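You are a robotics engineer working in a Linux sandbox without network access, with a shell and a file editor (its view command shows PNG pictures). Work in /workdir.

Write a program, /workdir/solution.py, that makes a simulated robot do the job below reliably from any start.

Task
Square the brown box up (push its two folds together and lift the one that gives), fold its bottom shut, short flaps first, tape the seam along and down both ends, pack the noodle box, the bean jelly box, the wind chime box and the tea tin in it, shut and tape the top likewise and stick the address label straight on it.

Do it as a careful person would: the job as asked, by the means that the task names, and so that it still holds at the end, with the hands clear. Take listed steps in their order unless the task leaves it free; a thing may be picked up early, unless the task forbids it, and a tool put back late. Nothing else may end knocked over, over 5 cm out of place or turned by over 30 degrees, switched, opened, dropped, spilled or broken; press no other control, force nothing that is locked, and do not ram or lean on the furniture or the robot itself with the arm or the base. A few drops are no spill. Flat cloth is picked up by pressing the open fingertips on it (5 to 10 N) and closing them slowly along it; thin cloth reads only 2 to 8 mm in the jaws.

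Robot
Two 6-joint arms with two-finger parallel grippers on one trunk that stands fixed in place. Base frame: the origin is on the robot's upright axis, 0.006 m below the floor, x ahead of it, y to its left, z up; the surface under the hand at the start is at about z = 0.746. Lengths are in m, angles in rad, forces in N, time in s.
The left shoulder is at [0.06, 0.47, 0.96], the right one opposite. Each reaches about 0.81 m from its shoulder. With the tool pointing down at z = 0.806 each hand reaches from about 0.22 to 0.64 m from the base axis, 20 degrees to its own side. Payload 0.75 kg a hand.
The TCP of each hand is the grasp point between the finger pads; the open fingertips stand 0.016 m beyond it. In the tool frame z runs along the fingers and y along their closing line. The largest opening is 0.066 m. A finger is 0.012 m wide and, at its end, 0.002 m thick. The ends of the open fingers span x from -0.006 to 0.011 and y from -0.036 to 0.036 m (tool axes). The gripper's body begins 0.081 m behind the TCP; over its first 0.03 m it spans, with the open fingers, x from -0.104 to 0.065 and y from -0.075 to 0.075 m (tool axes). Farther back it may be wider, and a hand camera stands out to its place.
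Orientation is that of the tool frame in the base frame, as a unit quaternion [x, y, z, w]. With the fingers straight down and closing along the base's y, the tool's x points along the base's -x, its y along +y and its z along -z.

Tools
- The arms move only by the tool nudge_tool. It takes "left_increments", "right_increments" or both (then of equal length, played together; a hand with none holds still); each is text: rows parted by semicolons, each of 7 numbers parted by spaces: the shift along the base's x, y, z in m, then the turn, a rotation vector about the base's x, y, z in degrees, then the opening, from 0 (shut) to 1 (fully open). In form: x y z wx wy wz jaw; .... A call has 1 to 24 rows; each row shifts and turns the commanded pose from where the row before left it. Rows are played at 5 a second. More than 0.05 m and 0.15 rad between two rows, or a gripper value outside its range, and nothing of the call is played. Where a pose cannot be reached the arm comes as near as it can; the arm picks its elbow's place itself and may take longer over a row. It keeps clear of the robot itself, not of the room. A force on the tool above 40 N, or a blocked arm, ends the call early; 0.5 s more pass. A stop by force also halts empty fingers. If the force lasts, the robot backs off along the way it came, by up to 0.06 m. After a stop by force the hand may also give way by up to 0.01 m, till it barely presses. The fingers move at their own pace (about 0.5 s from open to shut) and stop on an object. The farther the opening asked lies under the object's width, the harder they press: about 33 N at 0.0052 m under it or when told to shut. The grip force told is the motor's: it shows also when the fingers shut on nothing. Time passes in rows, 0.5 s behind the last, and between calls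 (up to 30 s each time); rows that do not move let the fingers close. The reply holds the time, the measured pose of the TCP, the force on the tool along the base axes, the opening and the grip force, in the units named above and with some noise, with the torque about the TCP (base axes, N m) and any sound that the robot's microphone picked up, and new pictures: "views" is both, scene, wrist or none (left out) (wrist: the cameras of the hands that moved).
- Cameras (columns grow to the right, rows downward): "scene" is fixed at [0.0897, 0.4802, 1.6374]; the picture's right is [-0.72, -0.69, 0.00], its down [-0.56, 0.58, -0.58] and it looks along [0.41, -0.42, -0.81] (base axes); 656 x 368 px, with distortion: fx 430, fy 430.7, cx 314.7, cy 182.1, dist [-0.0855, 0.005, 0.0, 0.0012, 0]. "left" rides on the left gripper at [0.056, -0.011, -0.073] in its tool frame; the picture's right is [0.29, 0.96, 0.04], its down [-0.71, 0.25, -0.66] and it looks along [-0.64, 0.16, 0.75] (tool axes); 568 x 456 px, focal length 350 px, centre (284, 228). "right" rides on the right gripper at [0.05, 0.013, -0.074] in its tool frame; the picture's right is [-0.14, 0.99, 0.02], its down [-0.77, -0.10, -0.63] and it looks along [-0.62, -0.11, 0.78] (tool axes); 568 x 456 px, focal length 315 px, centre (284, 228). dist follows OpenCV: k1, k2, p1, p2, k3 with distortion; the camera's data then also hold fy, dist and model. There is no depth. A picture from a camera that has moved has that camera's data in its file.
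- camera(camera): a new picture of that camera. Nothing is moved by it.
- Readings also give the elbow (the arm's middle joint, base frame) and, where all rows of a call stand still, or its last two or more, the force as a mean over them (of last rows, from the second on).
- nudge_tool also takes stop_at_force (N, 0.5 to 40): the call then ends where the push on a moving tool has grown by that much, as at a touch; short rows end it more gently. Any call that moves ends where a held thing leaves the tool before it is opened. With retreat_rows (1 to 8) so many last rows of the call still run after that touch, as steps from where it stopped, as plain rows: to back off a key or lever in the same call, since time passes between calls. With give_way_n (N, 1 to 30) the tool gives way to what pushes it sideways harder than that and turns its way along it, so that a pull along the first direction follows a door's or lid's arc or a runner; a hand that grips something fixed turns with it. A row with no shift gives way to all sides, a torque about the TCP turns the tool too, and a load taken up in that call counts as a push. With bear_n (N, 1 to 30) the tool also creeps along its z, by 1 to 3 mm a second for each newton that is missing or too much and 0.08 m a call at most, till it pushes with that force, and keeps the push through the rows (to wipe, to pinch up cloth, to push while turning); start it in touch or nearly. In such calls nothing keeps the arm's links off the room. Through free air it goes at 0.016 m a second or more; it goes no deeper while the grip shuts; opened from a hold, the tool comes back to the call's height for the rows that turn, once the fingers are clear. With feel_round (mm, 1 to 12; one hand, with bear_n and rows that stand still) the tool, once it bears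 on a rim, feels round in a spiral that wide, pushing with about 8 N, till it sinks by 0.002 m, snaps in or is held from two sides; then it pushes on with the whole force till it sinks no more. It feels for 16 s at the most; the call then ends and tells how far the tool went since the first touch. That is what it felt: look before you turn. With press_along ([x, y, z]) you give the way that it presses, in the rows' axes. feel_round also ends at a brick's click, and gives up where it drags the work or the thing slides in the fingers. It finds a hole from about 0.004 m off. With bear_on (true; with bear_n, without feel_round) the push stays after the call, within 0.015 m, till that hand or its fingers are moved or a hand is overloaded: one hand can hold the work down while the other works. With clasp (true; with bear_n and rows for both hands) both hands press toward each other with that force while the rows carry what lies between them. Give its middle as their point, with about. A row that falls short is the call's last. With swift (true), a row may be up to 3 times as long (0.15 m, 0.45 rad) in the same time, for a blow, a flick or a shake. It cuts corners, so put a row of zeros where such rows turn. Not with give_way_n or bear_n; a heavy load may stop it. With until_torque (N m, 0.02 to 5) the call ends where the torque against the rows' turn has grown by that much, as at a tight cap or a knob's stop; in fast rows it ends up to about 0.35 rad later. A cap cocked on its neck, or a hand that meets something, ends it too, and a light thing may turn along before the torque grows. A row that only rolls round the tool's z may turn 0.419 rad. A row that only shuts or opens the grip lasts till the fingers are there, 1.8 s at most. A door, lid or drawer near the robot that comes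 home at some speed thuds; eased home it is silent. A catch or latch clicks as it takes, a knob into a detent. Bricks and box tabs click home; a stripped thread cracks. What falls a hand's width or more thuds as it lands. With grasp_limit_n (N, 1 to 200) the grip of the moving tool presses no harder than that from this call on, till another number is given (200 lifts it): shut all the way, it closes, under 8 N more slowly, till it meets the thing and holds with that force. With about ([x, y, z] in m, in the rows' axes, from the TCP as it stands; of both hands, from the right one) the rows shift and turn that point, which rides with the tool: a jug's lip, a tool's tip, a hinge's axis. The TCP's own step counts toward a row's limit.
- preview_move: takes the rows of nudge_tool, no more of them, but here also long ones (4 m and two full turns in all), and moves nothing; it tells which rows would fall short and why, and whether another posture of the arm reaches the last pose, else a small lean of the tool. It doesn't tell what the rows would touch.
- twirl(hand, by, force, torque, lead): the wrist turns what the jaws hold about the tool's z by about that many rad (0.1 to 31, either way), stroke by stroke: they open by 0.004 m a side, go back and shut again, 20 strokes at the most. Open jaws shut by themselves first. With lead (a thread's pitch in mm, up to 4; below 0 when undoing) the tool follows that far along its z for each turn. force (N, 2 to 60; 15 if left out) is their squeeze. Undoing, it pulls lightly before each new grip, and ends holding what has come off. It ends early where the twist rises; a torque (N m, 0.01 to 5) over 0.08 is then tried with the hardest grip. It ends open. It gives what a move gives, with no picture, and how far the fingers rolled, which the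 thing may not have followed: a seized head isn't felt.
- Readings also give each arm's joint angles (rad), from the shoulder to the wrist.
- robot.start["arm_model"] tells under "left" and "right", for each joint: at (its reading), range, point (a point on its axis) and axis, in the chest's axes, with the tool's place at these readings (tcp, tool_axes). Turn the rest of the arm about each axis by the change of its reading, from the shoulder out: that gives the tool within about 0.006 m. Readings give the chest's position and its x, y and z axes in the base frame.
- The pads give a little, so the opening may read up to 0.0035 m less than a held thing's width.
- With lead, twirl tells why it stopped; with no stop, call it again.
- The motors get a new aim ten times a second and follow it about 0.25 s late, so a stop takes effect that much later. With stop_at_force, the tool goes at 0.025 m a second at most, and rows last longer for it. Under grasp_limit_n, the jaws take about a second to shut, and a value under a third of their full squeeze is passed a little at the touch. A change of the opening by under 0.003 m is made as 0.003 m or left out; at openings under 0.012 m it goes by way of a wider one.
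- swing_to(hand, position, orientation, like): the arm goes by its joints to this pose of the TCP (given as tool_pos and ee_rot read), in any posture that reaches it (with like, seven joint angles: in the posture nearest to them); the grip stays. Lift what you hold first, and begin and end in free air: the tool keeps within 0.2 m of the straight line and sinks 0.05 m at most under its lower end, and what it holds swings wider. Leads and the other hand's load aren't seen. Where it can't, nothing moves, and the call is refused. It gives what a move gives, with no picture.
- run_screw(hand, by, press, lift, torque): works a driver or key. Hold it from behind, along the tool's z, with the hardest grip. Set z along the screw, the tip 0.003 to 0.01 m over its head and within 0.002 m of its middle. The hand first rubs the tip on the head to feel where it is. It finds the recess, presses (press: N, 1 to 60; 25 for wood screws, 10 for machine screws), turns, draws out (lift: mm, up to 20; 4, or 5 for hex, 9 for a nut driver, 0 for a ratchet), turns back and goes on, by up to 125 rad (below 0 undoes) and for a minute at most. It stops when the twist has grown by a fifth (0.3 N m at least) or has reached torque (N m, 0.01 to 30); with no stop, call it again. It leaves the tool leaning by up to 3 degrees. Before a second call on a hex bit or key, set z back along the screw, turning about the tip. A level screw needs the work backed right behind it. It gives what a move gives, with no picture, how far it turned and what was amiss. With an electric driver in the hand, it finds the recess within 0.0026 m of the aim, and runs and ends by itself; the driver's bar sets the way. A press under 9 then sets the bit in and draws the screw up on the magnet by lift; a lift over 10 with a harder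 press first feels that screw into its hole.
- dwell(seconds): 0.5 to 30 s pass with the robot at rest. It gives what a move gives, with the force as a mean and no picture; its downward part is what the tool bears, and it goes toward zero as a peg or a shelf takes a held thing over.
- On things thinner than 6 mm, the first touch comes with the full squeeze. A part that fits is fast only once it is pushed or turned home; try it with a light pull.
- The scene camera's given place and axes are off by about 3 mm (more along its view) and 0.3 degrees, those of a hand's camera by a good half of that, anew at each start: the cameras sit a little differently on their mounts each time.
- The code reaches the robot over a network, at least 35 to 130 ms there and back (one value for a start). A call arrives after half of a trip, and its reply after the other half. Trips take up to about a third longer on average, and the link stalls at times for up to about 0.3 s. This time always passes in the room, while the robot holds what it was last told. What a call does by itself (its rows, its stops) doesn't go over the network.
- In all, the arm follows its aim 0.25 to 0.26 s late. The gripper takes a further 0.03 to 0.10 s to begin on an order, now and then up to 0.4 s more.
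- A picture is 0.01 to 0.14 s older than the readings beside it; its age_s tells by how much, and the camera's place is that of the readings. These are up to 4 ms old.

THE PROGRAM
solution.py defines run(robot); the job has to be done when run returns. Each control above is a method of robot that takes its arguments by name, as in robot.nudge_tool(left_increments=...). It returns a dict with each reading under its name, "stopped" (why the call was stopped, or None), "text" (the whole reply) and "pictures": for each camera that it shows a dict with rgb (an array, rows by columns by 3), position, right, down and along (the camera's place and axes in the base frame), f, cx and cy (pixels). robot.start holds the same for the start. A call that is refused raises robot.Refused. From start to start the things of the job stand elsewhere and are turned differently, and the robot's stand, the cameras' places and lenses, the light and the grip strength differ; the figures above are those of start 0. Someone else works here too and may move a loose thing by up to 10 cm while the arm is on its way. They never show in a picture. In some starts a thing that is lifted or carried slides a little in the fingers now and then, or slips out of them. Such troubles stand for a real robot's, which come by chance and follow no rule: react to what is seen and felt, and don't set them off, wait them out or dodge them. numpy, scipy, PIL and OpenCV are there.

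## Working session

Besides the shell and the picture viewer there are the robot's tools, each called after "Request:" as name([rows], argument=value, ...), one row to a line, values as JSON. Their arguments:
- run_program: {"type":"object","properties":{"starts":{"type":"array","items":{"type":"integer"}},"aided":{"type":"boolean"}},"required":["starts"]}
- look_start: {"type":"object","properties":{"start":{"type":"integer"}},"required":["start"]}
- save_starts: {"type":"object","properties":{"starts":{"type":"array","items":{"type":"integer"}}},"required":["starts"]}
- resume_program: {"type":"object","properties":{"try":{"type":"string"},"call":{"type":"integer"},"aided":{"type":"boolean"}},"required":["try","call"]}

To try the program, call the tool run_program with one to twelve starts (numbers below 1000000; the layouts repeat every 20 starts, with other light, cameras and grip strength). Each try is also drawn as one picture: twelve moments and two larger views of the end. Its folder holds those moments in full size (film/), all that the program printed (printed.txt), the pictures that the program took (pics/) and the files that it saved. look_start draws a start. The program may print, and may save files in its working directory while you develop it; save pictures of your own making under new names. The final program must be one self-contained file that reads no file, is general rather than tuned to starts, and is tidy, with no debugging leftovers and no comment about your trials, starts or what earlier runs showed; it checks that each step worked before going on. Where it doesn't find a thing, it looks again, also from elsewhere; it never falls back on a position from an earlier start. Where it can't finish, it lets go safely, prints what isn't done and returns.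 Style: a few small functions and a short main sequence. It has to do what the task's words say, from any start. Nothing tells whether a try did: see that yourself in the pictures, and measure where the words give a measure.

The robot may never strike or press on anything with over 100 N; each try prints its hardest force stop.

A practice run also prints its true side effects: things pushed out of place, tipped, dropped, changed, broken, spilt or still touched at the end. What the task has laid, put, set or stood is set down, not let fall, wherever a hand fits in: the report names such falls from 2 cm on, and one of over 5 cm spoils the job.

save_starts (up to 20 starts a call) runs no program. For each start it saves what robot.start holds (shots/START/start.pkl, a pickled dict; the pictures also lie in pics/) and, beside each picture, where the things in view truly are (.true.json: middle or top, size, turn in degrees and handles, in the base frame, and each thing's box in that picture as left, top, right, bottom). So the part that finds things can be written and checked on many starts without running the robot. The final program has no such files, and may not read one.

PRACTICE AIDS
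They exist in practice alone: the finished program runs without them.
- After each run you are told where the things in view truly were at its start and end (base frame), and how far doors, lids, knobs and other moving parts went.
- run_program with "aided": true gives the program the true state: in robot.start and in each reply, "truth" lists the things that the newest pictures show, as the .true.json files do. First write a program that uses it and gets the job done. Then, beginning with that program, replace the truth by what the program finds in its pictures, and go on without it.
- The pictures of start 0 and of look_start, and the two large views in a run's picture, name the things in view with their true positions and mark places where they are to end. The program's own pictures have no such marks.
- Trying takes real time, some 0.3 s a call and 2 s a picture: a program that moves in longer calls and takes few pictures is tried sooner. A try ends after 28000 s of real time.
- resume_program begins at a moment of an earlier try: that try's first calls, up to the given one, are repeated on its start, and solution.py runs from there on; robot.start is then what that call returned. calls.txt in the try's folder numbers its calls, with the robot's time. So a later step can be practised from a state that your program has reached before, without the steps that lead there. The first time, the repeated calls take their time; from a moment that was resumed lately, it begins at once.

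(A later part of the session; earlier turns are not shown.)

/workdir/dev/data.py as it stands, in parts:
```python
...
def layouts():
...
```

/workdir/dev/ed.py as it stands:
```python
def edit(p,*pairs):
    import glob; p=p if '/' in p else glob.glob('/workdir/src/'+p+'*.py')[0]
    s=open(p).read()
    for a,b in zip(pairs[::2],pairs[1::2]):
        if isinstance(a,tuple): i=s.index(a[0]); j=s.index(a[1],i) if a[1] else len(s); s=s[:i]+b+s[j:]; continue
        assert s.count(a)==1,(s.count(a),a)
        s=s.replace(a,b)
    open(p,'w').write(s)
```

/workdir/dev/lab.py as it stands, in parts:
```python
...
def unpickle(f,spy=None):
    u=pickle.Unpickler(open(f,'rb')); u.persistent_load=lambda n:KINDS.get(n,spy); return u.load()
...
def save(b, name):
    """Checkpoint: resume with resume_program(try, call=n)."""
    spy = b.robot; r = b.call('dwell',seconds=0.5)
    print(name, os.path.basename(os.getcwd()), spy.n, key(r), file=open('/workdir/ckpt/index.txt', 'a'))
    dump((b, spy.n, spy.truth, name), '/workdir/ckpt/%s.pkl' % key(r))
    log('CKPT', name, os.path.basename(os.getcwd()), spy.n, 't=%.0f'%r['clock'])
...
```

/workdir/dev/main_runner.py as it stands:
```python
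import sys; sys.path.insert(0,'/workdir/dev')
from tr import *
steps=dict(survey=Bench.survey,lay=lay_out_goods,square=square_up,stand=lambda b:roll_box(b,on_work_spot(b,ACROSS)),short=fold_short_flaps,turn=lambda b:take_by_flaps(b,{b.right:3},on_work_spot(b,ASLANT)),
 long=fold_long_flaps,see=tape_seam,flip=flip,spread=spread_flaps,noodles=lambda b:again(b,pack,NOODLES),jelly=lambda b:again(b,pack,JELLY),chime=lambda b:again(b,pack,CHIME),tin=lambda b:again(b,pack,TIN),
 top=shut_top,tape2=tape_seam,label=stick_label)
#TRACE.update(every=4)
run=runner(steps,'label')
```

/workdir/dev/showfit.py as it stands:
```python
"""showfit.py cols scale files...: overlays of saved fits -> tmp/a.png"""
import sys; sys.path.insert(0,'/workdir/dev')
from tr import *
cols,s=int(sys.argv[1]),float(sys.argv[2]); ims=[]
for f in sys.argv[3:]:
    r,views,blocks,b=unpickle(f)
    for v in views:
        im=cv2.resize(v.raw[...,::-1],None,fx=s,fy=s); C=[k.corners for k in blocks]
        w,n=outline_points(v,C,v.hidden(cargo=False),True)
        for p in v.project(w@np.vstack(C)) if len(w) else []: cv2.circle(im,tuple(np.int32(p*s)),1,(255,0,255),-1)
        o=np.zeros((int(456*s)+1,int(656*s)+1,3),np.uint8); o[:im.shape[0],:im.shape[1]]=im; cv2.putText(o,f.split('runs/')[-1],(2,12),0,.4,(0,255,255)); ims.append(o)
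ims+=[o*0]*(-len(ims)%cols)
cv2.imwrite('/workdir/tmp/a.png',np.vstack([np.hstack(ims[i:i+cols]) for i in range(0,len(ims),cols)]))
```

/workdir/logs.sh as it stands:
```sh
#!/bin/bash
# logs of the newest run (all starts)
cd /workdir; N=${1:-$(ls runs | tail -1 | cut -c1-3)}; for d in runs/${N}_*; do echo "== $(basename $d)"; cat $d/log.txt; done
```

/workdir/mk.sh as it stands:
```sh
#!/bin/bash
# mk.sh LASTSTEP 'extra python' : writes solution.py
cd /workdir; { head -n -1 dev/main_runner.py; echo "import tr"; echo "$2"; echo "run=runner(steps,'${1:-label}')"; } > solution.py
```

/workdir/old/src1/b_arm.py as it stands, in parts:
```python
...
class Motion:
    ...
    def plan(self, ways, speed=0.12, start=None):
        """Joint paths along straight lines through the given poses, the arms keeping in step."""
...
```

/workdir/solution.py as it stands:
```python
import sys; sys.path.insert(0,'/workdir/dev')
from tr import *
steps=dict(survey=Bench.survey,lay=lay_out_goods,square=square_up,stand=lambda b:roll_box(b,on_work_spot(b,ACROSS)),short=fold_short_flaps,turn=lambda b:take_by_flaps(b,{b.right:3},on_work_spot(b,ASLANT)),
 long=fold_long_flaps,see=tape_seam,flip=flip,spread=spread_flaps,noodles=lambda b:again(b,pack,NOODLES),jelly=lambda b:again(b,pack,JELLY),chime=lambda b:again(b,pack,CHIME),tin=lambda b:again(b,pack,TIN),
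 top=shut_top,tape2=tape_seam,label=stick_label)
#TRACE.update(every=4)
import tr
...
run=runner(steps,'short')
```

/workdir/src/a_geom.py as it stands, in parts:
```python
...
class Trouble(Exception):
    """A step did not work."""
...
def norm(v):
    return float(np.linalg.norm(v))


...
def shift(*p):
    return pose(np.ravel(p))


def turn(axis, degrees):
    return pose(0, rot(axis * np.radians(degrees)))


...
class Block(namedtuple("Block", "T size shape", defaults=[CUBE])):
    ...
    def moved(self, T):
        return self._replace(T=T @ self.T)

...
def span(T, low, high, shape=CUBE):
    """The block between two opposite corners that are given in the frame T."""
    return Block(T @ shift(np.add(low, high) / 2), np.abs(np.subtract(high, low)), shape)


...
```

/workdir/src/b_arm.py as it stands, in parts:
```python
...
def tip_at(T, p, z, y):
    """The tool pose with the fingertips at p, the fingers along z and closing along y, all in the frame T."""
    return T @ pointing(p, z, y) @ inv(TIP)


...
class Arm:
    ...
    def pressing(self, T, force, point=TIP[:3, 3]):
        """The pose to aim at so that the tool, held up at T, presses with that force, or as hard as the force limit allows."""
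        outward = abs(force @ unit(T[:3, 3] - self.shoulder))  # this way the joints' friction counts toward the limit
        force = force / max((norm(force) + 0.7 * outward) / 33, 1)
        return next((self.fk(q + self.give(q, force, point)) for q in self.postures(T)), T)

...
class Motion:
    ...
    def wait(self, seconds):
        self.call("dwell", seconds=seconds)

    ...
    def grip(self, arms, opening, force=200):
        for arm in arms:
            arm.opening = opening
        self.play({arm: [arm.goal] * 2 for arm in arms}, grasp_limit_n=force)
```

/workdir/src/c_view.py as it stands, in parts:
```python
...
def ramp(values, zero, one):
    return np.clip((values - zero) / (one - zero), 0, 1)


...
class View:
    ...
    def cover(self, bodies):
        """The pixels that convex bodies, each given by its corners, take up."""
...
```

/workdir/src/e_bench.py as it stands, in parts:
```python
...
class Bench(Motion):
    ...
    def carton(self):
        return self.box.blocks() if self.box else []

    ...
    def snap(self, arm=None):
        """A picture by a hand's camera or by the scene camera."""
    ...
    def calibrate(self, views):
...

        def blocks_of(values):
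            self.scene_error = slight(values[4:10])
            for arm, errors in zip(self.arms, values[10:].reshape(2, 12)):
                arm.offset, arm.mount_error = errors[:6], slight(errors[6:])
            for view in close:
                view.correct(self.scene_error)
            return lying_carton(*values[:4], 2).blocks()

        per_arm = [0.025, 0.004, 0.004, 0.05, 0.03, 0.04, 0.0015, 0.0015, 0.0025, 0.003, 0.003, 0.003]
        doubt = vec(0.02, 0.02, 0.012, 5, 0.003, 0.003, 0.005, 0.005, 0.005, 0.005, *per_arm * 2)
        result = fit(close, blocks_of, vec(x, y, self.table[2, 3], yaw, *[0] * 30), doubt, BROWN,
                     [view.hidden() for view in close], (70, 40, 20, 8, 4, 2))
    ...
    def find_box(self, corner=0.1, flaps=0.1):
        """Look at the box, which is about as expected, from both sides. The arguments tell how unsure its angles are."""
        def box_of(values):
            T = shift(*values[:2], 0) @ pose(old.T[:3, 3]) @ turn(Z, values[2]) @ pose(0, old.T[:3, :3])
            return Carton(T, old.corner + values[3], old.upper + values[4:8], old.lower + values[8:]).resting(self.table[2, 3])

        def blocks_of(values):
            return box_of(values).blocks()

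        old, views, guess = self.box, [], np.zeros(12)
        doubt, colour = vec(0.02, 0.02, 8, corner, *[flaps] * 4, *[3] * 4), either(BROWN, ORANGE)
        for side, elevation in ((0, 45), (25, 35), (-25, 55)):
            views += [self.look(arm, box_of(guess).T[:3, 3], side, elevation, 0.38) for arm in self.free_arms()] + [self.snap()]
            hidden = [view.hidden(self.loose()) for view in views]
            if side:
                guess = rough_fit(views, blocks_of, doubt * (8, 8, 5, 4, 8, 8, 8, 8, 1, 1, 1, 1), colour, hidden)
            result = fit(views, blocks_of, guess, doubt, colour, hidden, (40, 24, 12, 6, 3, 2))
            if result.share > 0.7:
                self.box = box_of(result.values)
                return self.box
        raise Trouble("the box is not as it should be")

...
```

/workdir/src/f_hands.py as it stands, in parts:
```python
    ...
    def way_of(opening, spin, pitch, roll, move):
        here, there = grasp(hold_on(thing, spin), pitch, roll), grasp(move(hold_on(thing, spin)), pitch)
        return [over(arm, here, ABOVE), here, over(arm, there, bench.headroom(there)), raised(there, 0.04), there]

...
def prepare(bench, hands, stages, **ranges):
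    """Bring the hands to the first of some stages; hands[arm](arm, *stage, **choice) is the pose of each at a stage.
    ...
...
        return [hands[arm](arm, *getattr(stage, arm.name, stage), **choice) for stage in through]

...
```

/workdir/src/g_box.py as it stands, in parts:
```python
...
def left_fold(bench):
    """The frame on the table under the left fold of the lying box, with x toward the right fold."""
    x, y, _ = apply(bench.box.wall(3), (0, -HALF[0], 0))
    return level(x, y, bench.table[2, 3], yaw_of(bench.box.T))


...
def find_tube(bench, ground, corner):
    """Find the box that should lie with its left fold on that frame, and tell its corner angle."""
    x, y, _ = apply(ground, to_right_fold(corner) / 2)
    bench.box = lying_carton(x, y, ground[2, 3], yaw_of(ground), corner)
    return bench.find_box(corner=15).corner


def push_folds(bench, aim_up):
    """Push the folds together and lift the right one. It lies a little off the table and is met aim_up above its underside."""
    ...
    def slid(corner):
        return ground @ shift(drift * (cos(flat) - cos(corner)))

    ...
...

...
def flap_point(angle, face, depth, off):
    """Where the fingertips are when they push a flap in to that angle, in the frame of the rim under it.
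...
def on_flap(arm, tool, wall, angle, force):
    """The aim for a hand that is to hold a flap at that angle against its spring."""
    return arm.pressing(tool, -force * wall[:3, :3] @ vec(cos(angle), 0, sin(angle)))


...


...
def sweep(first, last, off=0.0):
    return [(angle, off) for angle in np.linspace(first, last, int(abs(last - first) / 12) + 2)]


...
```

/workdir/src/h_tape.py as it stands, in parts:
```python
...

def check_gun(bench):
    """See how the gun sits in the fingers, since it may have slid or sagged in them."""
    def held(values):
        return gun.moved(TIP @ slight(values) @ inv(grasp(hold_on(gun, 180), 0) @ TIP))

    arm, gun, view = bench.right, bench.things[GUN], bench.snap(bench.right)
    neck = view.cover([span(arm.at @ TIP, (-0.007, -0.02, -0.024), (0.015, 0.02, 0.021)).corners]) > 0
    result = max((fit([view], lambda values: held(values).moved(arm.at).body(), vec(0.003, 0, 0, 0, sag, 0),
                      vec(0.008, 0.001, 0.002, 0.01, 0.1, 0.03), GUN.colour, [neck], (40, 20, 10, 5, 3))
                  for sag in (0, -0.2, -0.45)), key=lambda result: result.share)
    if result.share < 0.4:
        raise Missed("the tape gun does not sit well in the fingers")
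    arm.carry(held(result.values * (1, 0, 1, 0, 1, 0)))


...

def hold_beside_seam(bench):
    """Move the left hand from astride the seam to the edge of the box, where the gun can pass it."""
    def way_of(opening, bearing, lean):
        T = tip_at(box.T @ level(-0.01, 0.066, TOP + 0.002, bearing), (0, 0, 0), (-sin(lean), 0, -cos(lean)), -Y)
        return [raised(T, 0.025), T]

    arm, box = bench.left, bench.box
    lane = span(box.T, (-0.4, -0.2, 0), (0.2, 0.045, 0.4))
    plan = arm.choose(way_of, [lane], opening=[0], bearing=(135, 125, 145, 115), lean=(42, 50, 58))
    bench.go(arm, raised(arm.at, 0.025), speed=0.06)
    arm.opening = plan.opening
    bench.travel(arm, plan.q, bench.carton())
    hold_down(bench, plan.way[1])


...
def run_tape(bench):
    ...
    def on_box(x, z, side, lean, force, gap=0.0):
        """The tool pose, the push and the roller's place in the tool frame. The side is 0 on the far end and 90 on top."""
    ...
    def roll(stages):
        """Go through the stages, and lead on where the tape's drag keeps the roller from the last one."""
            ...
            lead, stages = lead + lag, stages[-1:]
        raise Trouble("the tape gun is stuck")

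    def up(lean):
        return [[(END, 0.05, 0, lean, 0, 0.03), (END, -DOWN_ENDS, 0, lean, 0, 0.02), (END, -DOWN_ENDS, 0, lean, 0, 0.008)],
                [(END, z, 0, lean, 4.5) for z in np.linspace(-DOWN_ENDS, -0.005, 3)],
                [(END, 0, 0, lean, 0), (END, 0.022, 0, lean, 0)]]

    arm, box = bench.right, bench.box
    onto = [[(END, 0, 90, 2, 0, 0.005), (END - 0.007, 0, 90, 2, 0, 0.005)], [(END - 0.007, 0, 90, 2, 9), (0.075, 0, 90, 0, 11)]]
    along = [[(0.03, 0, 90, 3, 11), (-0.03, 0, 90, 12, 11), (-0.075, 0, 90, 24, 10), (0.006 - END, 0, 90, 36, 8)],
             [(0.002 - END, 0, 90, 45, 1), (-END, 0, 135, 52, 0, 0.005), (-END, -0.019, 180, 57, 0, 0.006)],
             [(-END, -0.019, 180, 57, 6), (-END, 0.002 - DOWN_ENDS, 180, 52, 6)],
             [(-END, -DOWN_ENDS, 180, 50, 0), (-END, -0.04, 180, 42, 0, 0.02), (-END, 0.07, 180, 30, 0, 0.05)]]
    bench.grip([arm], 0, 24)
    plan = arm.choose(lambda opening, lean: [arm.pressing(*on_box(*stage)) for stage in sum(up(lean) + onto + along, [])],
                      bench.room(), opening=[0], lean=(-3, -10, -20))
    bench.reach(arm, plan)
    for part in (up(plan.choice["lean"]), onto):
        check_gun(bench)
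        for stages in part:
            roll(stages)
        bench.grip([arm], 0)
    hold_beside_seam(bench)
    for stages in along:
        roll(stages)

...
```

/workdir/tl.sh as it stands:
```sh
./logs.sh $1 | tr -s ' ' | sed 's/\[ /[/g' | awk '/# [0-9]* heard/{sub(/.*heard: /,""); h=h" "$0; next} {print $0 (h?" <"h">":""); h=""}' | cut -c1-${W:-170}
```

```bash
cd /workdir && cp -r src old/src_125 && python3 - <<'E'
import sys; sys.path.insert(0,'dev')
from ed import edit
edit('f','def way_of(arm, through, opening, **choice):','def way_of(arm, through, **choice):')
edit('g',
'def on_fold(arm, corner, force, out=0, up=0, *, along, first_lean, back):','def on_fold(arm, corner, force, out=0, up=0, *, opening, along, first_lean, back):',
'''        tool = tip_at(slid(corner) @ shift(point) @ turn(X, back), (0, 0, 0), (-arm.sign * sin(lean), 0, -cos(lean)), -arm.sign * Y)
''','''        tool = tip_at(slid(corner) @ shift(point) @ turn(X, 0 if opening else back), (0, 0, 0),
                      (-arm.sign * sin(lean), 0, -cos(lean)), -arm.sign * Y)
''',
'def overbend(bench, farthest):','def overbend(bench):',
'def as_stop(arm, corner, out, force, away, back):','def as_stop(arm, corner, out, force, away, opening, back):',
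'def on_fold(arm, corner, out, force, away, back):','def on_fold(arm, corner, out, force, away, opening, back):',
'@ shift(0, -width(corner) / 2, -out)','@ shift(0, -width(corner, away) / 2, -out)',
('    def width(corner):','def work_spot'),'''    def width(corner, away):
        """Once the left hand is away, only the upper finger bears on the box."""
        return 0.06 if away > 0.1 else 2 * (inset * sin(max(corner, 90) / 2) + CARD * cos(max(corner, 90) / 2))

    ground, first, inset = left_fold(bench), bench.box.corner, 0.026
    approach = [(first, 0.06, 0, 0.1), (first, 0.02, 0, 0), (first, 0, 0, 0)]
    bend = [(corner, 0, 1, 0) for corner in np.linspace(first, 114, 8)[1:]] + [(114, 0, 1, 0.15)]
    press = [(corner, 0, 1, 0.15) for corner in (122, 130, 137)]
    unbend = [(corner, 0, 0.2, 0.15) for corner in np.linspace(137, 75, 6)] + [(75, 0.05, 0, 0.15)]
    advance = prepare(bench, {bench.left: as_stop, bench.right: on_fold}, approach + bend + press + unbend, opening=[0], back=(0, 12, 24))
    bench.grip([bench.right], width(first, 0) + 0.012)
    advance(approach, 0.05)
    for stage in bend:
        bench.right.opening = width(*stage[::3])
        advance([stage], 0.06)
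    advance(press, 0.06)
    bench.wait(14)
    advance(unbend, 0.06)
    return find_tube(bench, ground, 85)


def square_up(bench):
    if not any(push_folds(bench, aim_up) > 20 for aim_up in (0.001, -0.001, 0.003, -0.003, 0.002)):
        raise Trouble("the box does not open")
    if not any(overbend(bench) > 83 for _ in range(3)):
        raise Trouble("the box does not come square")


''',
'def on_end(arm, carton, gap, up, slant):','def on_end(arm, carton, gap, up, opening, slant):',
'def on_edge(arm, box, out, lean, along, spin):','def on_edge(arm, box, out, opening, lean, along, spin):',
'def on_corner(arm, box, gap, up, lean, back):','def on_corner(arm, box, gap, up, opening, lean, back):',
'def from_behind(wall, arm, angle, off, deeper=0.0, aside=0.0, first_leans=(20, 38)):','''def by_the_edge(wall, arm, angle, off, opening):
    """The pose of a hand that presses a flap in, at first with the fingers' underside on its edge."""
    lean, depth = (np.interp(angle, (0, 20, 45, 65, 90, 130, 160), values)
                   for values in ((110, 100, 82, 72, 38, 25, 18), (-0.025, -0.022, -0.01, 0.015, 0.024, 0.032, 0.038)))
    tool = tip_at(wall, flap_point(angle, (166.5 - lean) * (depth < 0), depth, off + 0.004), (-sin(lean), 0, -cos(lean)), -Y)
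    return on_flap(arm, tool, wall, max(angle, 56), 0 if off else 6)


def from_behind(wall, arm, angle, off, deeper=0.0, *, opening):''',
'(*first_leans, 35, 25, 18))','(20, 38, 35, 25, 18))',
'point + aside * ramp(angle, 30, 66) * Y','point + 0.055 * ramp(angle, 30, 66) * Y',
'partial(from_behind, bench.box.rim(3), aside=0.055)','partial(from_behind, bench.box.rim(3))',
'def from_beside(wall, arm, angle, off, deeper=0.0, lean=33, more_lean=0, spin=1, roll=32, last_roll=0, width=ASTRIDE, along=(0.012, 0.012)):',
'def from_beside(wall, arm, angle, off, deeper=0.0, *, opening, lean=33, more_lean=0, spin=1, roll=32, last_roll=0, narrower=0.0,\n                along=(0.012, 0.012)):',
'tool = tip_at(finger, (-width / 2, 0, 0)','tool = tip_at(finger, ((narrower - opening) / 2, 0, 0)',
'last_roll=18, width=OPEN,','last_roll=18,',
'last_roll=5, width=0.04,','last_roll=5, narrower=OPEN - 0.04,',
'(bench.left, 90, 1e-6))','(bench.left, 90, 1e-6, opening=ASTRIDE))',
'hands[left](left, 99, 1e-6)','hands[left](left, 99, 1e-6, opening=OPEN)',
('    The fingertips stand square on them.','def on_long_flaps'),'''    They are pressed from above, which holds the box on the table. Pushed from the ends, it would shear.
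    """
    for last in (148, 153, 158):
        hands = {arm: partial(by_the_edge, bench.box.rim(k)) for arm, k in zip(bench.arms, (2, 0))}
        first = max(bench.box.upper[SHORT].min() - 10, 0)
        advance = prepare(bench, hands, [(first, 0.03)] + sweep(first, last), opening=[OPEN])
        advance([(first, 0.004)] + sweep(first, last), 0.05)
        bench.wait(9)
        advance(sweep(last, 90, 0.001) + [(90, 0.06)])
        bench.box.upper[SHORT] = 90
        if bench.find_box(corner=3, flaps=8).upper[SHORT].min() > 75:
            return
    raise Trouble("the short flaps do not stay down")


''',
'''    bench.box.upper[:] = 90
    bench.go(bench.right''','''    bench.box.corner, bench.box.upper[:] = 91, 90
    bench.go(bench.right''')
E
./mk.sh short 'tr.VERBOSE=True; after_prepare(nth=1,every=1,upto=40)'
```

```text
(no output)
```

Request:
resume_program(try="117_start5", call=190, aided=true)

```text
start 5: the program ran to its end; ended at 416 s after 43 calls; force stops 1, the hardest at 40 N; side effects: gift box left bottom is still touched; gift box right bottom is still touched; picture: runs/126_start5/film.png
truly, at the start (base frame, m): brown box middle [0.371, -0.024, 0.744], turned -70.0 degrees; noodle box middle [0.457, 0.28, 0.758], turned 175.0 degrees; brown box inside top [0.329, -0.039, 0.826], turned -70.0 degrees; bean jelly box middle [0.356, 0.148, 0.757], turned -86.0 degrees; tea tin middle [0.279, -0.338, 0.776], turned -95.0 degrees; address label middle [0.564, 0.249, 0.818], turned -120.0 degrees; label feeder middle [0.586, 0.236, 0.78], turned -120.0 degrees; brown box back bottom flap middle [0.34, -0.205, 0.754], turned to 0.0 degrees (shut 90.0, open 0.0); brown box back wall middle [0.426, -0.174, 0.754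], turned to 178.0 degrees (shut 90.0, open 0.0); brown box front bottom flap middle [0.285, -0.055, 0.744], turned to 0.0 degrees (shut 90.0, open 0.0); magazine bundle middle [0.512, 0.474, 0.759], turned -85.0 degrees; brown box left bottom flap middle [0.277, -0.021, 0.751], turned to 0.0 degrees (shut 90.0, open 0.0); brown box left wall middle [0.359, 0.009, 0.751], turned to 2.0 degrees (shut 90.0, open 0.0); brown box back top flap middle [0.512, -0.143, 0.754], turned to 0.0 degrees (shut 90.0, open 0.0); brown box front top flap middle [0.457, 0.007, 0.744], turned to 0.0 degrees (shut 90.0, open 0.0); brown box left top flap middle [0.441, 0.039, 0.751], turned to 0.0 degrees (shut 90.0, open 0.0)
truly, at the end (base frame, m): brown box middle [0.336, -0.022, 0.872], turned -88.0 degrees; noodle box middle [0.457, 0.28, 0.758], turned 175.0 degrees; brown box inside top [0.417, -0.019, 0.918], turned -88.0 degrees; wind chime box middle [0.318, 0.316, 0.768], turned -117.0 degrees; tea tin middle [0.279, -0.338, 0.776], turned -95.0 degrees; address label middle [0.564, 0.249, 0.818], turned -120.0 degrees; brown box left bottom flap middle [0.412, 0.06, 0.944], turned to 54.1 degrees (shut 90.0, open 0.0); brown box right bottom flap middle [0.422, -0.106, 0.941], turned to 58.9 degrees (shut 90.0, open 0.0); brown box back bottom flap middle [0.5, -0.026, 0.965], turned to -1.8 degrees (shut 90.0, open 0.0); brown box front bottom flap middle [0.334, -0.022, 0.964], turned to -1.3 degrees (shut 90.0, open 0.0); brown box back wall middle [0.499, -0.026, 0.874], turned to 93.8 degrees (shut 90.0, open 0.0); brown box right wall middle [0.422, -0.141, 0.873], turned to 86.2 degrees (shut 90.0, open 0.0); brown box left wall middle [0.413, 0.093, 0.873], turned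 to 86.2 degrees (shut 90.0, open 0.0); brown box right top flap middle [0.423, -0.141, 0.786], turned to -0.0 degrees (shut 90.0, open 0.0); brown box back top flap middle [0.501, -0.026, 0.783], turned to -1.3 degrees (shut 90.0, open 0.0); brown box front top flap middle [0.345, -0.022, 0.782], turned to 11.9 degrees (shut 90.0, open 0.0)
truly, parts that move: brown box back bottom flap turns from 90 (shut) to 0 (open) degrees: 0 at the start, -1.8 to 0.1 on the way, -1.8 at the end; brown box back wall turns from 90 (shut) to 0 (open) degrees: 178 at the start, 93.8 to 178 on the way, 93.8 at the end; brown box front bottom flap turns from 90 (shut) to 0 (open) degrees: 0 at the start, -1.3 to 0.2 on the way, -1.3 at the end; brown box left bottom flap turns from 90 (shut) to 0 (open) degrees: 0 at the start, -0.1 to 54.5 on the way, 54.1 at the end; brown box left wall turns from 90 (shut) to 0 (open) degrees: 2 at the start, 2 to 86.2 on the way, 86.2 at the end; brown box back top flap turns from 90 (shut) to 0 (open) degrees: 0 at the start, -3.6 to 0 on the way, -1.3 at the end; brown box front top flap turns from 90 (shut) to 0 (open) degrees: 0 at the start, 0 to 14.4 on the way, 11.9 at the end; brown box left top flap turns from 90 (shut) to 0 (open) degrees: 0 at the start, -0.1 to 0 on the way, -0.1 at the end
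```

```bash
cd /workdir && W=200 ./tl.sh
```

```text
== 126_start5
 plan left 0.06 open=0.066 
 plan right 0.05 open=0.066 
 1/15 #195 c=86 b[-0 0 -0 0] t[-0 0 -0 0] [0.435 -0.023 0.874] -88 [0. -0. 1.] l[1 1 0][-12 7 6] r[1 0 1][-9 -4 5]
 2/15 #198 c=86 b[2 0 2 0] t[-0 0 -0 0] [0.434 -0.023 0.874] -88 [0. -0. 1.] l[4 2 4][-9 8 8] r[2 -1 7][-8 -6 10]
 3/15 #201 c=86 b[11 0 12 0] t[-0 0 -0 0] [0.436 -0.023 0.874] -88 [0. 0. 1.] l[5 4 5][-4 5 -4] r[3 -2 8][-3 -4 -4]
 4/15 #204 c=86 b[21 0 21 0] t[-0 0 -0 0] [0.435 -0.023 0.874] -88 [0. 0. 1.] l[6 4 8][-4 5 -4] r[3 -3 10][0 -4 -3]
 5/15 #207 c=86 b[29 0 29 0] t[-0 0 -0 1] [0.435 -0.023 0.874] -88 [0. 0. 1.] l[4 3 11][-2 4 -2] r[3 -1 12][0 -3 -2]
 6/15 #210 c=86 b[36 0 37 0] t[-0 0 -0 1] [0.434 -0.023 0.874] -88 [0. 0. 1.] l[4 0 15][-2 2 0] r[2 1 16][0 -1 1]
 7/15 #213 c=86 b[34 0 33 0] t[-0 -2 -0 1] [0.432 -0.023 0.874] -88 [-0. 0. 1.] l[2 -3 33][1 -6 10] r[0 5 33][8 8 11]
 8/15 #216 c=86 b[37 0 36 0] t[-0 -3 -0 1] [0.431 -0.023 0.874] -88 [-0. -0. 1.] l[-1 -11 45][-5 -4 14] r[-1 12 44][-1 6 14]
 9/15 #219 c=86 b[42 -0 40 -0] t[-0 -3 -0 1] [0.43 -0.023 0.874] -88 [-0. 0. 1.] l[-4 -14 48][-7 -4 17] r[-4 18 46][-3 8 16]
 10/15 #222 c=86 b[50 -1 47 -1] t[-0 -3 -0 1] [0.426 -0.024 0.873] -88 [-0. 0. 1.] l[-9 -23 48][-15 -3 18] r[-8 27 43][-8 11 19]
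 11/15 #225 c=86 b[54 -1 51 -1] t[-0 -3 -0 1] [0.423 -0.024 0.873] -88 [-0. 0. 1.] l[-14 -30 54][-12 -10 22] r[-13 32 48][-13 12 21]
 12/15 #228 c=86 b[56 -2 54 -1] t[-0 -3 -0 1] [0.422 -0.024 0.873] -88 [-0. -0. 1.] l[-17 -37 59][-18 -9 22] r[-16 39 53][-14 15 21]
 13/15 #231 c=86 b[58 -2 54 -1] t[-0 -3 -0 13] [0.418 -0.024 0.872] -88 [-0. 0. 1.] l[-22 -44 65][-20 -11 24] r[-20 46 58][-16 19 22]
 # 233 stopped (right hand): the force on the tool passed its limit at 40 N (the readings are from after the stop) (hand on the other arm); the commanded pose is now the measured one
 ! 233 a move was cut short: stopped (right hand): the force on the tool passed its limit at 40 N (the readings are from after the stop) (hand on the other a
FAIL Blocked('a move was cut short: stopped (right hand): the force on the tool passed its limit at 40 N (the readings are from after the stop) (hand on the other arm); the commanded pose is now the m
```

```bash
cd /workdir && python3 - <<'E'
import sys; sys.path.insert(0,'dev')
from ed import edit
edit('g','(0, 20, 45, 65, 90, 130, 160), values','(0, 30, 60, 85, 108, 135, 160), values',
'((110, 100, 82, 72, 38, 25, 18), (-0.025, -0.022, -0.01, 0.015, 0.024, 0.032, 0.038))','((110, 102, 90, 72, 48, 26, 18), (-0.022, -0.02, -0.018, -0.012, 0.022, 0.033, 0.038))')
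E
```

```text
(no output)
```

Request:
resume_program(try="117_start5", call=190, aided=true)

```text
start 5: the program ran to its end; ended at 458 s after 79 calls; force stops 0; side effects: none; picture: runs/127_start5/film.png
truly, at the start (base frame, m): brown box middle [0.371, -0.024, 0.744], turned -70.0 degrees; noodle box middle [0.457, 0.28, 0.758], turned 175.0 degrees; brown box inside top [0.329, -0.039, 0.826], turned -70.0 degrees; bean jelly box middle [0.356, 0.148, 0.757], turned -86.0 degrees; tea tin middle [0.279, -0.338, 0.776], turned -95.0 degrees; address label middle [0.564, 0.249, 0.818], turned -120.0 degrees; label feeder middle [0.586, 0.236, 0.78], turned -120.0 degrees; brown box back bottom flap middle [0.34, -0.205, 0.754], turned to 0.0 degrees (shut 90.0, open 0.0); brown box back wall middle [0.426, -0.174, 0.754], turned to 178.0 degrees (shut 90.0, open 0.0); brown box front bottom flap middle [0.285, -0.055, 0.744], turned to 0.0 degrees (shut 90.0, open 0.0); magazine bundle middle [0.512, 0.474, 0.759], turned -85.0 degrees; brown box left bottom flap middle [0.277, -0.021, 0.751], turned to 0.0 degrees (shut 90.0, open 0.0); brown box left wall middle [0.359, 0.009, 0.751], turned to 2.0 degrees (shut 90.0, open 0.0); brown box back top flap middle [0.512, -0.143, 0.754], turned to 0.0 degrees (shut 90.0, open 0.0); brown box front top flap middle [0.457, 0.007, 0.744], turned to 0.0 degrees (shut 90.0, open 0.0); brown box left top flap middle [0.441, 0.039, 0.751], turned to 0.0 degrees (shut 90.0, open 0.0)
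truly, at the end (base frame, m): brown box middle [0.356, -0.022, 0.874], turned -89.0 degrees; noodle box middle [0.457, 0.28, 0.758], turned 175.0 degrees; brown box inside top [0.438, -0.021, 0.918], turned -89.0 degrees; bean jelly box middle [0.34, 0.212, 0.757], turned -87.0 degrees; wind chime box middle [0.318, 0.316, 0.768], turned -117.0 degrees; tea tin middle [0.279, -0.338, 0.776], turned -95.0 degrees; address label middle [0.564, 0.249, 0.818], turned -120.0 degrees; brown box front bottom flap middle [0.355, -0.022, 0.965], turned to -1.4 degrees (shut 90.0, open 0.0); brown box left bottom flap middle [0.435, 0.052, 0.917], turned to 95.6 degrees (shut 90.0, open 0.0); brown box right bottom flap middle [0.44, -0.101, 0.916], turned to 96.6 degrees (shut 90.0, open 0.0); brown box left wall middle [0.436, 0.093, 0.874], turned to 87.6 degrees (shut 90.0, open 0.0); brown box right wall middle [0.439, -0.141, 0.874], turned to 87.6 degrees (shut 90.0, open 0.0); brown box back bottom flap middle [0.521, -0.026, 0.965], turned to -1.5 degrees (shut 90.0, open 0.0); brown box left top flap middle [0.436, 0.093, 0.786], turned to -0.1 degrees (shut 90.0, open 0.0); brown box right top flap middle [0.439, -0.141, 0.786], turned to -0.0 degrees (shut 90.0, open 0.0); brown box back wall middle [0.52, -0.026, 0.874], turned to 92.4 degrees (shut 90.0, open 0.0)
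truly, parts that move: brown box back bottom flap turns from 90 (shut) to 0 (open) degrees: 0 at the start, -2.3 to 0.1 on the way, -1.5 at the end; brown box back wall turns from 90 (shut) to 0 (open) degrees: 178 at the start, 92.4 to 178 on the way, 92.4 at the end; brown box front bottom flap turns from 90 (shut) to 0 (open) degrees: 0 at the start, -2.8 to 0.2 on the way, -1.4 at the end; brown box left bottom flap turns from 90 (shut) to 0 (open) degrees: 0 at the start, -0.1 to 147.5 on the way, 95.6 at the end; brown box left wall turns from 90 (shut) to 0 (open) degrees: 2 at the start, 2 to 87.6 on the way, 87.6 at the end; brown box back top flap turns from 90 (shut) to 0 (open) degrees: 0 at the start, 0 to 0.4 on the way, 0.4 at the end; brown box front top flap turns from 90 (shut) to 0 (open) degrees: 0 at the start, -0.3 to 1 on the way, -0.3 at the end; brown box left top flap turns from 90 (shut) to 0 (open) degrees: 0 at the start, -0.1 to 0 on the way, -0.1 at the end
```

```bash
cd /workdir && W=200 ./tl.sh
```

```text
== 127_start5
 plan left 0.05 open=0.066 
 plan right 0.05 open=0.066 
 1/15 #195 c=86 b[-0 0 -0 0] t[-0 0 -0 0] [0.435 -0.023 0.874] -88 [0. -0. 1.] l[1 1 -1][-12 8 5] r[1 0 1][-9 -4 5]
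 2/15 #198 c=86 b[2 0 2 0] t[-0 0 -0 0] [0.435 -0.023 0.874] -88 [0. -0. 1.] l[4 3 5][-11 8 7] r[2 -1 7][-10 -6 9]
 3/15 #201 c=86 b[12 0 12 0] t[-0 0 -0 0] [0.435 -0.023 0.874] -88 [0. 0. 1.] l[4 4 6][-3 5 0] r[3 -2 8][-1 -3 -4]
 4/15 #204 c=86 b[22 0 23 0] t[-0 0 -0 0] [0.435 -0.023 0.874] -88 [0. 0. 1.] l[4 3 6][-8 8 1] r[3 -3 9][-3 -6 -2]
 5/15 #207 c=86 b[34 0 35 0] t[-0 0 -0 1] [0.434 -0.023 0.874] -88 [0. 0. 1.] l[4 3 6][-8 10 6] r[3 -2 9][-2 -5 -1]
 6/15 #210 c=86 b[45 -0 46 -0] t[-0 0 -0 1] [0.434 -0.023 0.874] -88 [-0. 0. 1.] l[4 2 7][-11 10 7] r[2 -1 10][-2 -3 -3]
 7/15 #213 c=86 b[54 -1 57 -1] t[-0 0 -0 1] [0.435 -0.023 0.874] -88 [-0. -0. 1.] l[5 2 8][-13 11 8] r[2 -1 12][-7 -7 3]
 8/15 #216 c=86 b[62 -2 64 -2] t[-0 0 -0 1] [0.436 -0.023 0.874] -88 [-0. 0. 1.] l[5 1 13][1 3 0] r[4 0 18][-2 -5 1]
 9/15 #219 c=87 b[70 -2 72 -3] t[-0 0 -0 -0] [0.436 -0.023 0.874] -88 [0. 0. 1.] l[4 -2 20][1 -1 1] r[1 5 22][1 0 3]
 10/15 #222 c=88 b[89 -2 91 -2] t[-0 0 -0 -0] [0.434 -0.021 0.874] -88 [-0. 0. 1.] l[-1 -3 8][-4 0 -5] r[-2 6 12][-2 0 -2]
 11/15 #225 c=88 b[102 -2 108 -2] t[-0 0 -0 -0] [0.435 -0.037 0.874] -90 [0. -0. 1.] l[3 -1 9][-4 1 -4] r[-3 6 5][1 2 -5]
 12/15 #228 c=87 b[111 -2 127 -1] t[-0 0 -0 -0] [0.436 -0.044 0.874] -90 [0. 0. 1.] l[1 -5 10][-2 -1 -4] r[-1 3 4][-1 2 -5]
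 13/15 #231 c=87 b[123 -2 136 -1] t[-0 0 -0 -0] [0.438 -0.036 0.874] -90 [0. 0. 1.] l[0 -6 9][-14 9 4] r[0 3 4][-12 -6 2]
 14/15 #234 c=87 b[137 -2 144 -1] t[-0 0 -0 -0] [0.44 -0.029 0.874] -89 [-0. -0. 1.] l[-1 -6 8][-13 8 3] r[0 5 3][-8 -4 2]
 15/15 #237 c=87 b[148 -2 148 -1] t[-0 0 -0 -0] [0.439 -0.024 0.874] -89 [0. 0. 1.] l[-2 -8 9][-13 6 4] r[-1 7 4][-9 -3 2]
 1/7 #241 c=87 b[144 -2 141 -1] t[-0 0 -0 -0] [0.438 -0.024 0.874] -89 [0. -0. 1.] l[1 -2 4][-6 4 -2] r[1 1 -1][6 4 -4]
 2/7 #244 c=87 b[134 -2 134 -1] t[-0 0 -0 -0] [0.438 -0.024 0.874] -89 [0. -0. 1.] l[2 -1 1][16 -16 1] r[0 1 -1][16 12 -1]
 3/7 #247 c=87 b[124 -2 124 -1] t[-0 0 -0 -0] [0.438 -0.024 0.874] -89 [-0. 0. 1.] l[2 1 0][17 -16 0] r[2 0 0][14 10 -1]
 4/7 #250 c=87 b[112 -2 112 -1] t[-0 0 -0 -0] [0.438 -0.024 0.874] -89 [0. -0. 1.] l[2 0 0][16 -13 -2] r[1 0 -1][15 10 -3]
 5/7 #253 c=88 b[101 -2 98 -1] t[-0 0 -0 -0] [0.438 -0.024 0.874] -89 [0. -0. 1.] l[4 1 4][3 -2 6] r[1 0 0][1 2 4]
 6/7 #256 c=88 b[97 -2 96 -1] t[-0 0 -0 -0] [0.438 -0.024 0.874] -89 [0. -0. 1.] l[4 0 1][2 -2 6] r[0 1 -1][-2 1 4]
 7/7 #259 c=88 b[97 -2 96 -1] t[-0 0 -0 -0] [0.438 -0.024 0.874] -89 [0. -0. 1.] l[3 3 -2][-1 1 -8] r[1 1 0][0 0 -8]
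 box [86] moved [3. -2.] -1 c=87 [91 0 90 -2] err [-1. -1. 1.] 0.1 c=88 b[97 -2 96 -1] t[-0 0 -0 -0]
CKPT short 127_start5 269 t=458
```

```bash
cd /workdir && python3 - <<'E'
import sys; sys.path.insert(0,'dev')
from ed import edit
edit('e','''            result = fit(views, blocks_of, guess, doubt, colour, hidden, (40, 24, 12, 6, 3, 2))
            if result.share > 0.7:''','''            fit_from = partial(fit, views, blocks_of, doubt=doubt, colour=colour, hidden=hidden, reaches=(40, 24, 12, 6, 3, 2))
            result = fit_from(guess)
            if result.share < 0.85:
                result = max(result, fit_from(result.values), key=lambda result: result.share)
            if result.share > 0.7:''')
edit('h',
('    arm, gun, view = bench.right, bench.things[GUN]','    if result.share < 0.4'),
'''    def blocks_of(values):
        return [block.moved(arm.at @ held(values).T) for block in (ROLL, HANDLE, ROLLER)]

    arm, gun, views = bench.right, bench.things[GUN], [bench.snap(bench.right)]
    hidden = [views[0].cover([span(arm.at @ TIP, (-0.007, -0.02, -0.024), (0.015, 0.02, 0.021)).corners]) > 0]
    if norm(arm.at[:3, 3] - bench.left.at[:3, 3]) < 0.3:
        views.append(bench.snap(bench.left))
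        hidden.append(views[1].hidden(bench.carton(), cargo=False))
    result = max((fit(views, blocks_of, vec(0.003, 0, 0, 0, sag, 0), vec(0.008, 0.001, 0.002, 0.01, 0.1, 0.03), GUN.colour, hidden,
                      (40, 20, 10, 5, 3)) for sag in (0, -0.2, -0.45)), key=lambda result: result.share)
''',
('    onto = [[','    along = '),'',
'''    arm, box = bench.right, bench.box
    along''','''    def onto(inset):
        return [(END - inset + 0.007, 0, 90, 2, 0, 0.008), (END - inset, 0, 90, 2, 0, 0.005), (END - inset, 0, 90, 2, 9)]

    def lands(inset):
        """Whether the roller comes down on the top, and not beyond its edge."""
        roll(onto(inset)[:2])
        bench.go(arm, arm.pressing(*on_box(*onto(inset)[2])), speed=0.03)
        height = (inv(box.T) @ arm.at @ arm.held.T @ ROLLER.T)[2, 3] - TOP
        print("landed", height)
        if height < 0.003:
            roll(up(2)[-1])
        return height >= 0.003

    arm, box = bench.right, bench.box
    along''',
'sum(up(lean) + onto + along, [])','sum(up(lean) + [onto(0.01)] + along, [])',
('    for part in (up(plan','    hold_beside_seam(bench)\n    for'),'''    check_gun(bench)
    for stages in up(plan.choice["lean"]):
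        roll(stages)
    bench.grip([arm], 0)
    check_gun(bench)
    if not any(map(lands, (0.012, 0.02, 0.03))):
        raise Trouble("the tape gun does not get onto the box")
    roll([(0.085, 0, 90, 1, 10), (0.075, 0, 90, 0, 11)])
''')
E
./mk.sh see 'tr.VERBOSE=True'
```

```text
(no output)
```

Request:
resume_program(try="117_start2", call=235, aided=true)

```text
start 2: the program ran to its end; ended at 622 s after 78 calls; force stops 0; side effects: none; picture: runs/128_start2/film.png
truly, at the start (base frame, m): brown box middle [0.487, -0.015, 0.735], turned -111.0 degrees; noodle box middle [0.429, 0.162, 0.75], turned -96.0 degrees; brown box inside top [0.446, 0.001, 0.817], turned -111.0 degrees; bean jelly box middle [0.382, 0.293, 0.749], turned 29.0 degrees; wind chime box middle [0.638, 0.335, 0.762], turned 141.0 degrees; tea tin middle [0.292, -0.268, 0.768], turned -104.0 degrees; address label middle [0.606, 0.189, 0.808], turned -100.0 degrees; brown box back bottom flap middle [0.345, -0.132, 0.745], turned to 0.0 degrees (shut 90.0, open 0.0); brown box back wall middle [0.431, -0.164, 0.745], turned to 178.0 degrees (shut 90.0, open 0.0); brown box front bottom flap middle [0.402, 0.017, 0.735], turned to 0.0 degrees (shut 90.0, open 0.0); brown box right wall middle [0.418, -0.198, 0.738], turned to 2.0 degrees (shut 90.0, open 0.0); brown box left bottom flap middle [0.418, 0.049, 0.742], turned to 0.0 degrees (shut 90.0, open 0.0); brown box left wall middle [0.5, 0.018, 0.742], turned to 2.0 degrees (shut 90.0, open 0.0); brown box back top flap middle [0.516, -0.197, 0.745], turned to 0.0 degrees (shut 90.0, open 0.0); brown box right top flap middle [0.5, -0.228, 0.738], turned to -0.0 degrees (shut 90.0, open 0.0);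 brown box front top flap middle [0.573, -0.047, 0.735], turned to 0.0 degrees (shut 90.0, open 0.0)
truly, at the end (base frame, m): brown box middle [0.413, -0.105, 0.865], turned -32.0 degrees; noodle box middle [0.465, 0.309, 0.75], turned 46.0 degrees; brown box inside top [0.455, -0.035, 0.909], turned -32.0 degrees; bean jelly box middle [0.382, 0.293, 0.749], turned 29.0 degrees; wind chime box middle [0.638, 0.335, 0.762], turned 141.0 degrees; tea tin middle [0.287, -0.274, 0.768], turned -102.0 degrees; address label middle [0.606, 0.194, 0.808], turned -102.0 degrees; brown box left bottom flap middle [0.389, 0.008, 0.911], turned to 90.2 degrees (shut 90.0, open 0.0); brown box right bottom flap middle [0.517, -0.075, 0.912], turned to 90.0 degrees (shut 90.0, open 0.0); brown box front bottom flap middle [0.434, -0.07, 0.915], turned to 90.2 degrees (shut 90.0, open 0.0); brown box left wall middle [0.353, 0.028, 0.865], turned to 92.3 degrees (shut 90.0, open 0.0); brown box right wall middle [0.552, -0.094, 0.865], turned to 92.3 degrees (shut 90.0, open 0.0); brown box back bottom flap middle [0.471, 0.003, 0.915], turned to 90.3 degrees (shut 90.0, open 0.0); brown box back wall middle [0.493, 0.038, 0.865], turned to 87.7 degrees (shut 90.0, open 0.0); brown box right top flap middle [0.552, -0.094, 0.777], turned to -0.0 degrees (shut 90.0, open 0.0); brown box front top flap middle [0.413, -0.105, 0.773], turned to 0.2 degrees (shut 90.0, open 0.0)
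truly, parts that move: brown box back bottom flap turns from 90 (shut) to 0 (open) degrees: 0 at the start, 0 to 90.3 on the way, 90.3 at the end; brown box back wall turns from 90 (shut) to 0 (open) degrees: 178 at the start, 87.7 to 178 on the way, 87.7 at the end; brown box front bottom flap turns from 90 (shut) to 0 (open) degrees: 0 at the start, 0 to 90.3 on the way, 90.2 at the end; brown box right wall turns from 90 (shut) to 0 (open) degrees: 2 at the start, 2 to 92.3 on the way, 92.3 at the end; brown box left bottom flap turns from 90 (shut) to 0 (open) degrees: 0 at the start, 0 to 90.2 on the way, 90.2 at the end; brown box left wall turns from 90 (shut) to 0 (open) degrees: 2 at the start, 2 to 92.3 on the way, 92.3 at the end; brown box back top flap turns from 90 (shut) to 0 (open) degrees: 0 at the start, 0 to 0.7 on the way, 0.7 at the end; brown box right top flap turns from 90 (shut) to 0 (open) degrees: -0 at the start, -0 to -0 on the way, -0 at the end
```

```bash
cd /workdir && W=200 ./tl.sh; ls runs/128*/fit*; python3 dev/showfit.py 3 0.8 runs/128*/fit*hold.pkl
```

```text
== 128_start2
 locate tape [-5 0 0] 0.55 near
 locate tape [-5 1 -1] 0.63 near
 plan right 0.03 open=0.04 spin=180 pitc=0 
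 close tape [-8 1 -1] z2 [52] change [-3.1 -0.2]
 hold [79, 75, 39] [0.9 0.5 -4. -1.1 -2.6 -1.5]
 plan right 0.30 open=0 lean=-3 
 hold [55, 39, 37] [1.3 0.2 -3.6 -0. -2.6 -0.9]
 hold [55, 53, 21] [3.9 0.9 -6.4 -0.4 -3.7 -1.2] < rip, rip>
 > landed 0.0087 < rip>
 > hold [0.003 -0.002 -0.001] < rip rip>
 box [88] moved [1. 1.] -0 c=92 [90 90 90 90] err [-5. -0. 2.] -1.0 c=92 b[90 90 90 90] t[-0 -0 -0 0] < rip, rip rip, rip rip, rip rip, rip snap>
 > [0.68 0.65 0.62 0.59 0.58 0.57 0.53 0.51]
 > [0.48 0.43 0.46 0.53 0.53 0.55 0.5 0.45]
 > [0.72 0.75 0.75 0.77 0.78 0.78 0.78 0.8 0.8 0.8 0.79 0.8 0.8 0.8 0.8 0.79 0.79 0.81 0.79 0.79 0.78 0.88]
CKPT see 128_start2 313 t=622
runs/128_start2/fit_241_tape.pkl
runs/128_start2/fit_247_tape.pkl
runs/128_start2/fit_252_close.pkl
runs/128_start2/fit_260_hold.pkl
runs/128_start2/fit_266_hold.pkl
runs/128_start2/fit_274_hold.pkl
runs/128_start2/fit_305_box.pkl
```

View /workdir/tmp/a.png

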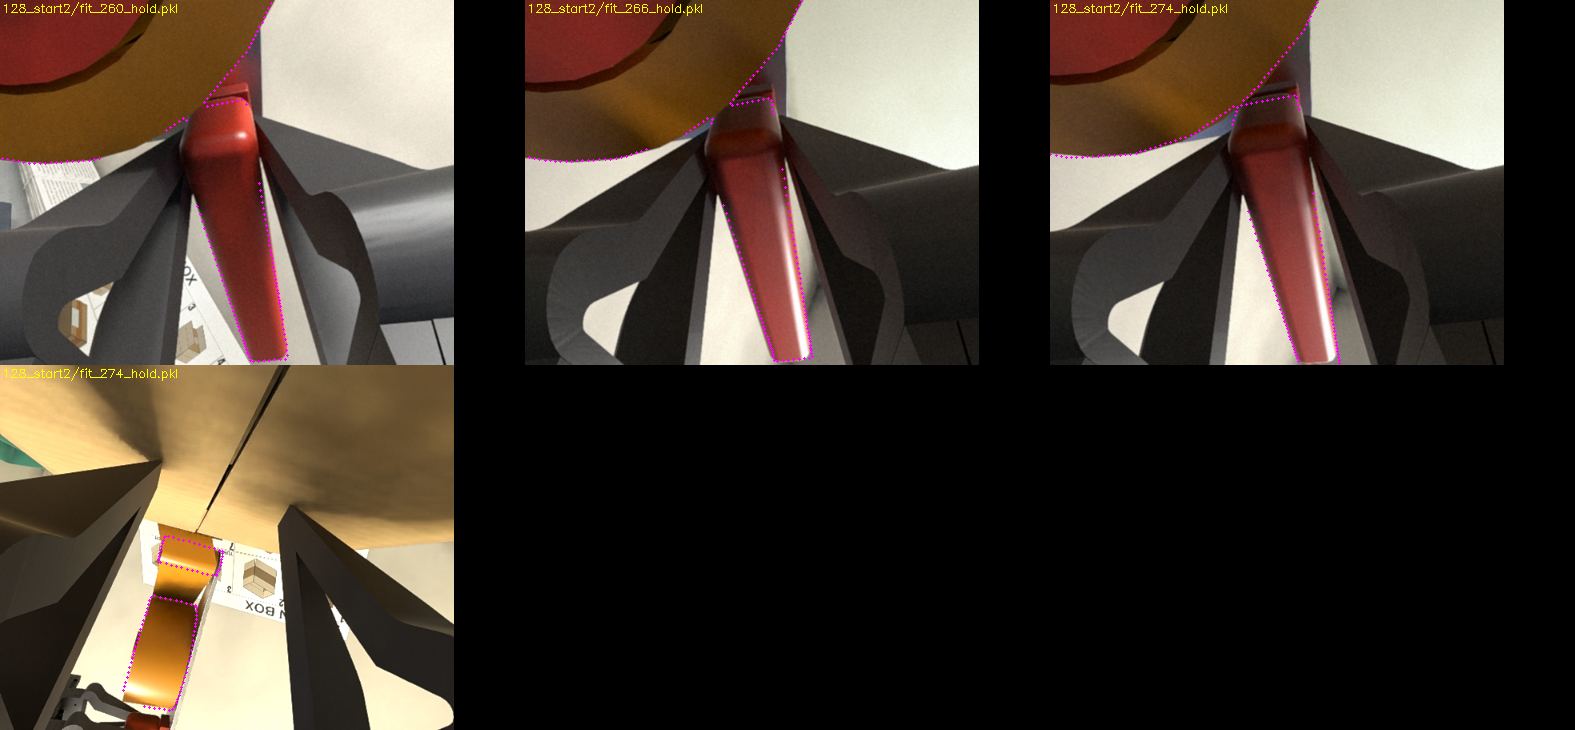

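```bash
cd /workdir && python3 - <<'E'
import sys; sys.path.insert(0,'dev')
from ed import edit
edit('h','def check_gun(bench):','def check_gun(bench, from_left=False):',
'    if norm(arm.at[:3, 3] - bench.left.at[:3, 3]) < 0.3:','    if from_left:',
'''    check_gun(bench)
    for stages in up''','''    check_gun(bench, from_left=True)
    for stages in up''',
'''    check_gun(bench)
    if not any''','''    check_gun(bench, from_left=True)
    if not any''','if result.share < 0.4:','if result.share < 0.3:')
from lab import *
import data
L=dict(data.layouts())
seen={}
for l in open('ckpt/index.txt'):
    name,run,n,k=l.split()
    try: b,n,T,_=unpickle('ckpt/%s.pkl'%k)
    except Exception as e: continue
    s=int(run.split('start')[1])
    if s>=20 or not T: continue
    d={t[:9]:int(norm(np.subtract(T[t]['centre'],L[s][t]['centre']))*1e3) for t in L[s] if t in T and 'centre' in T[t] and ('brown box ' not in t) and (t!='brown box' or name in('survey','lay'))}
    seen.setdefault(s,{})[name]={k:v for k,v in d.items() if v>3}
for s in sorted(seen): print(s,{k:v for k,v in seen[s].items() if k in('survey','lay','square','long','see')})
E
ls runs/128_start2; cat runs/128_start2/printed.txt | head
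```

```text
0 {'survey': {}, 'lay': {}, 'square': {'noodle bo': 165, 'tea tin': 4}, 'long': {'noodle bo': 165, 'tea tin': 4}, 'see': {'noodle bo': 165, 'tea tin': 4}}
1 {'survey': {}, 'lay': {}}
2 {'survey': {}, 'lay': {}, 'square': {'noodle bo': 151, 'tea tin': 7, 'address l': 5}, 'long': {'noodle bo': 151, 'tea tin': 7, 'address l': 5}, 'see': {'noodle bo': 151, 'tea tin': 7, 'address l': 5, 'recycling': 12}}
3 {'survey': {}, 'lay': {'noodle bo': 260}}
4 {'survey': {}, 'lay': {}, 'square': {'noodle bo': 51}, 'long': {'noodle bo': 51}}
5 {'survey': {}, 'lay': {}, 'square': {'bean jell': 65, 'red tape ': 34}}
9 {'survey': {}}
19 {'survey': {}, 'square': {}, 'long': {}, 'see': {}}
calls.txt
film
film.png
fit_241_tape.pkl
fit_247_tape.pkl
fit_252_close.pkl
fit_260_hold.pkl
fit_266_hold.pkl
fit_274_hold.pkl
fit_305_box.pkl
log.txt
pics
printed.txt
readings.txt
solution.py
```

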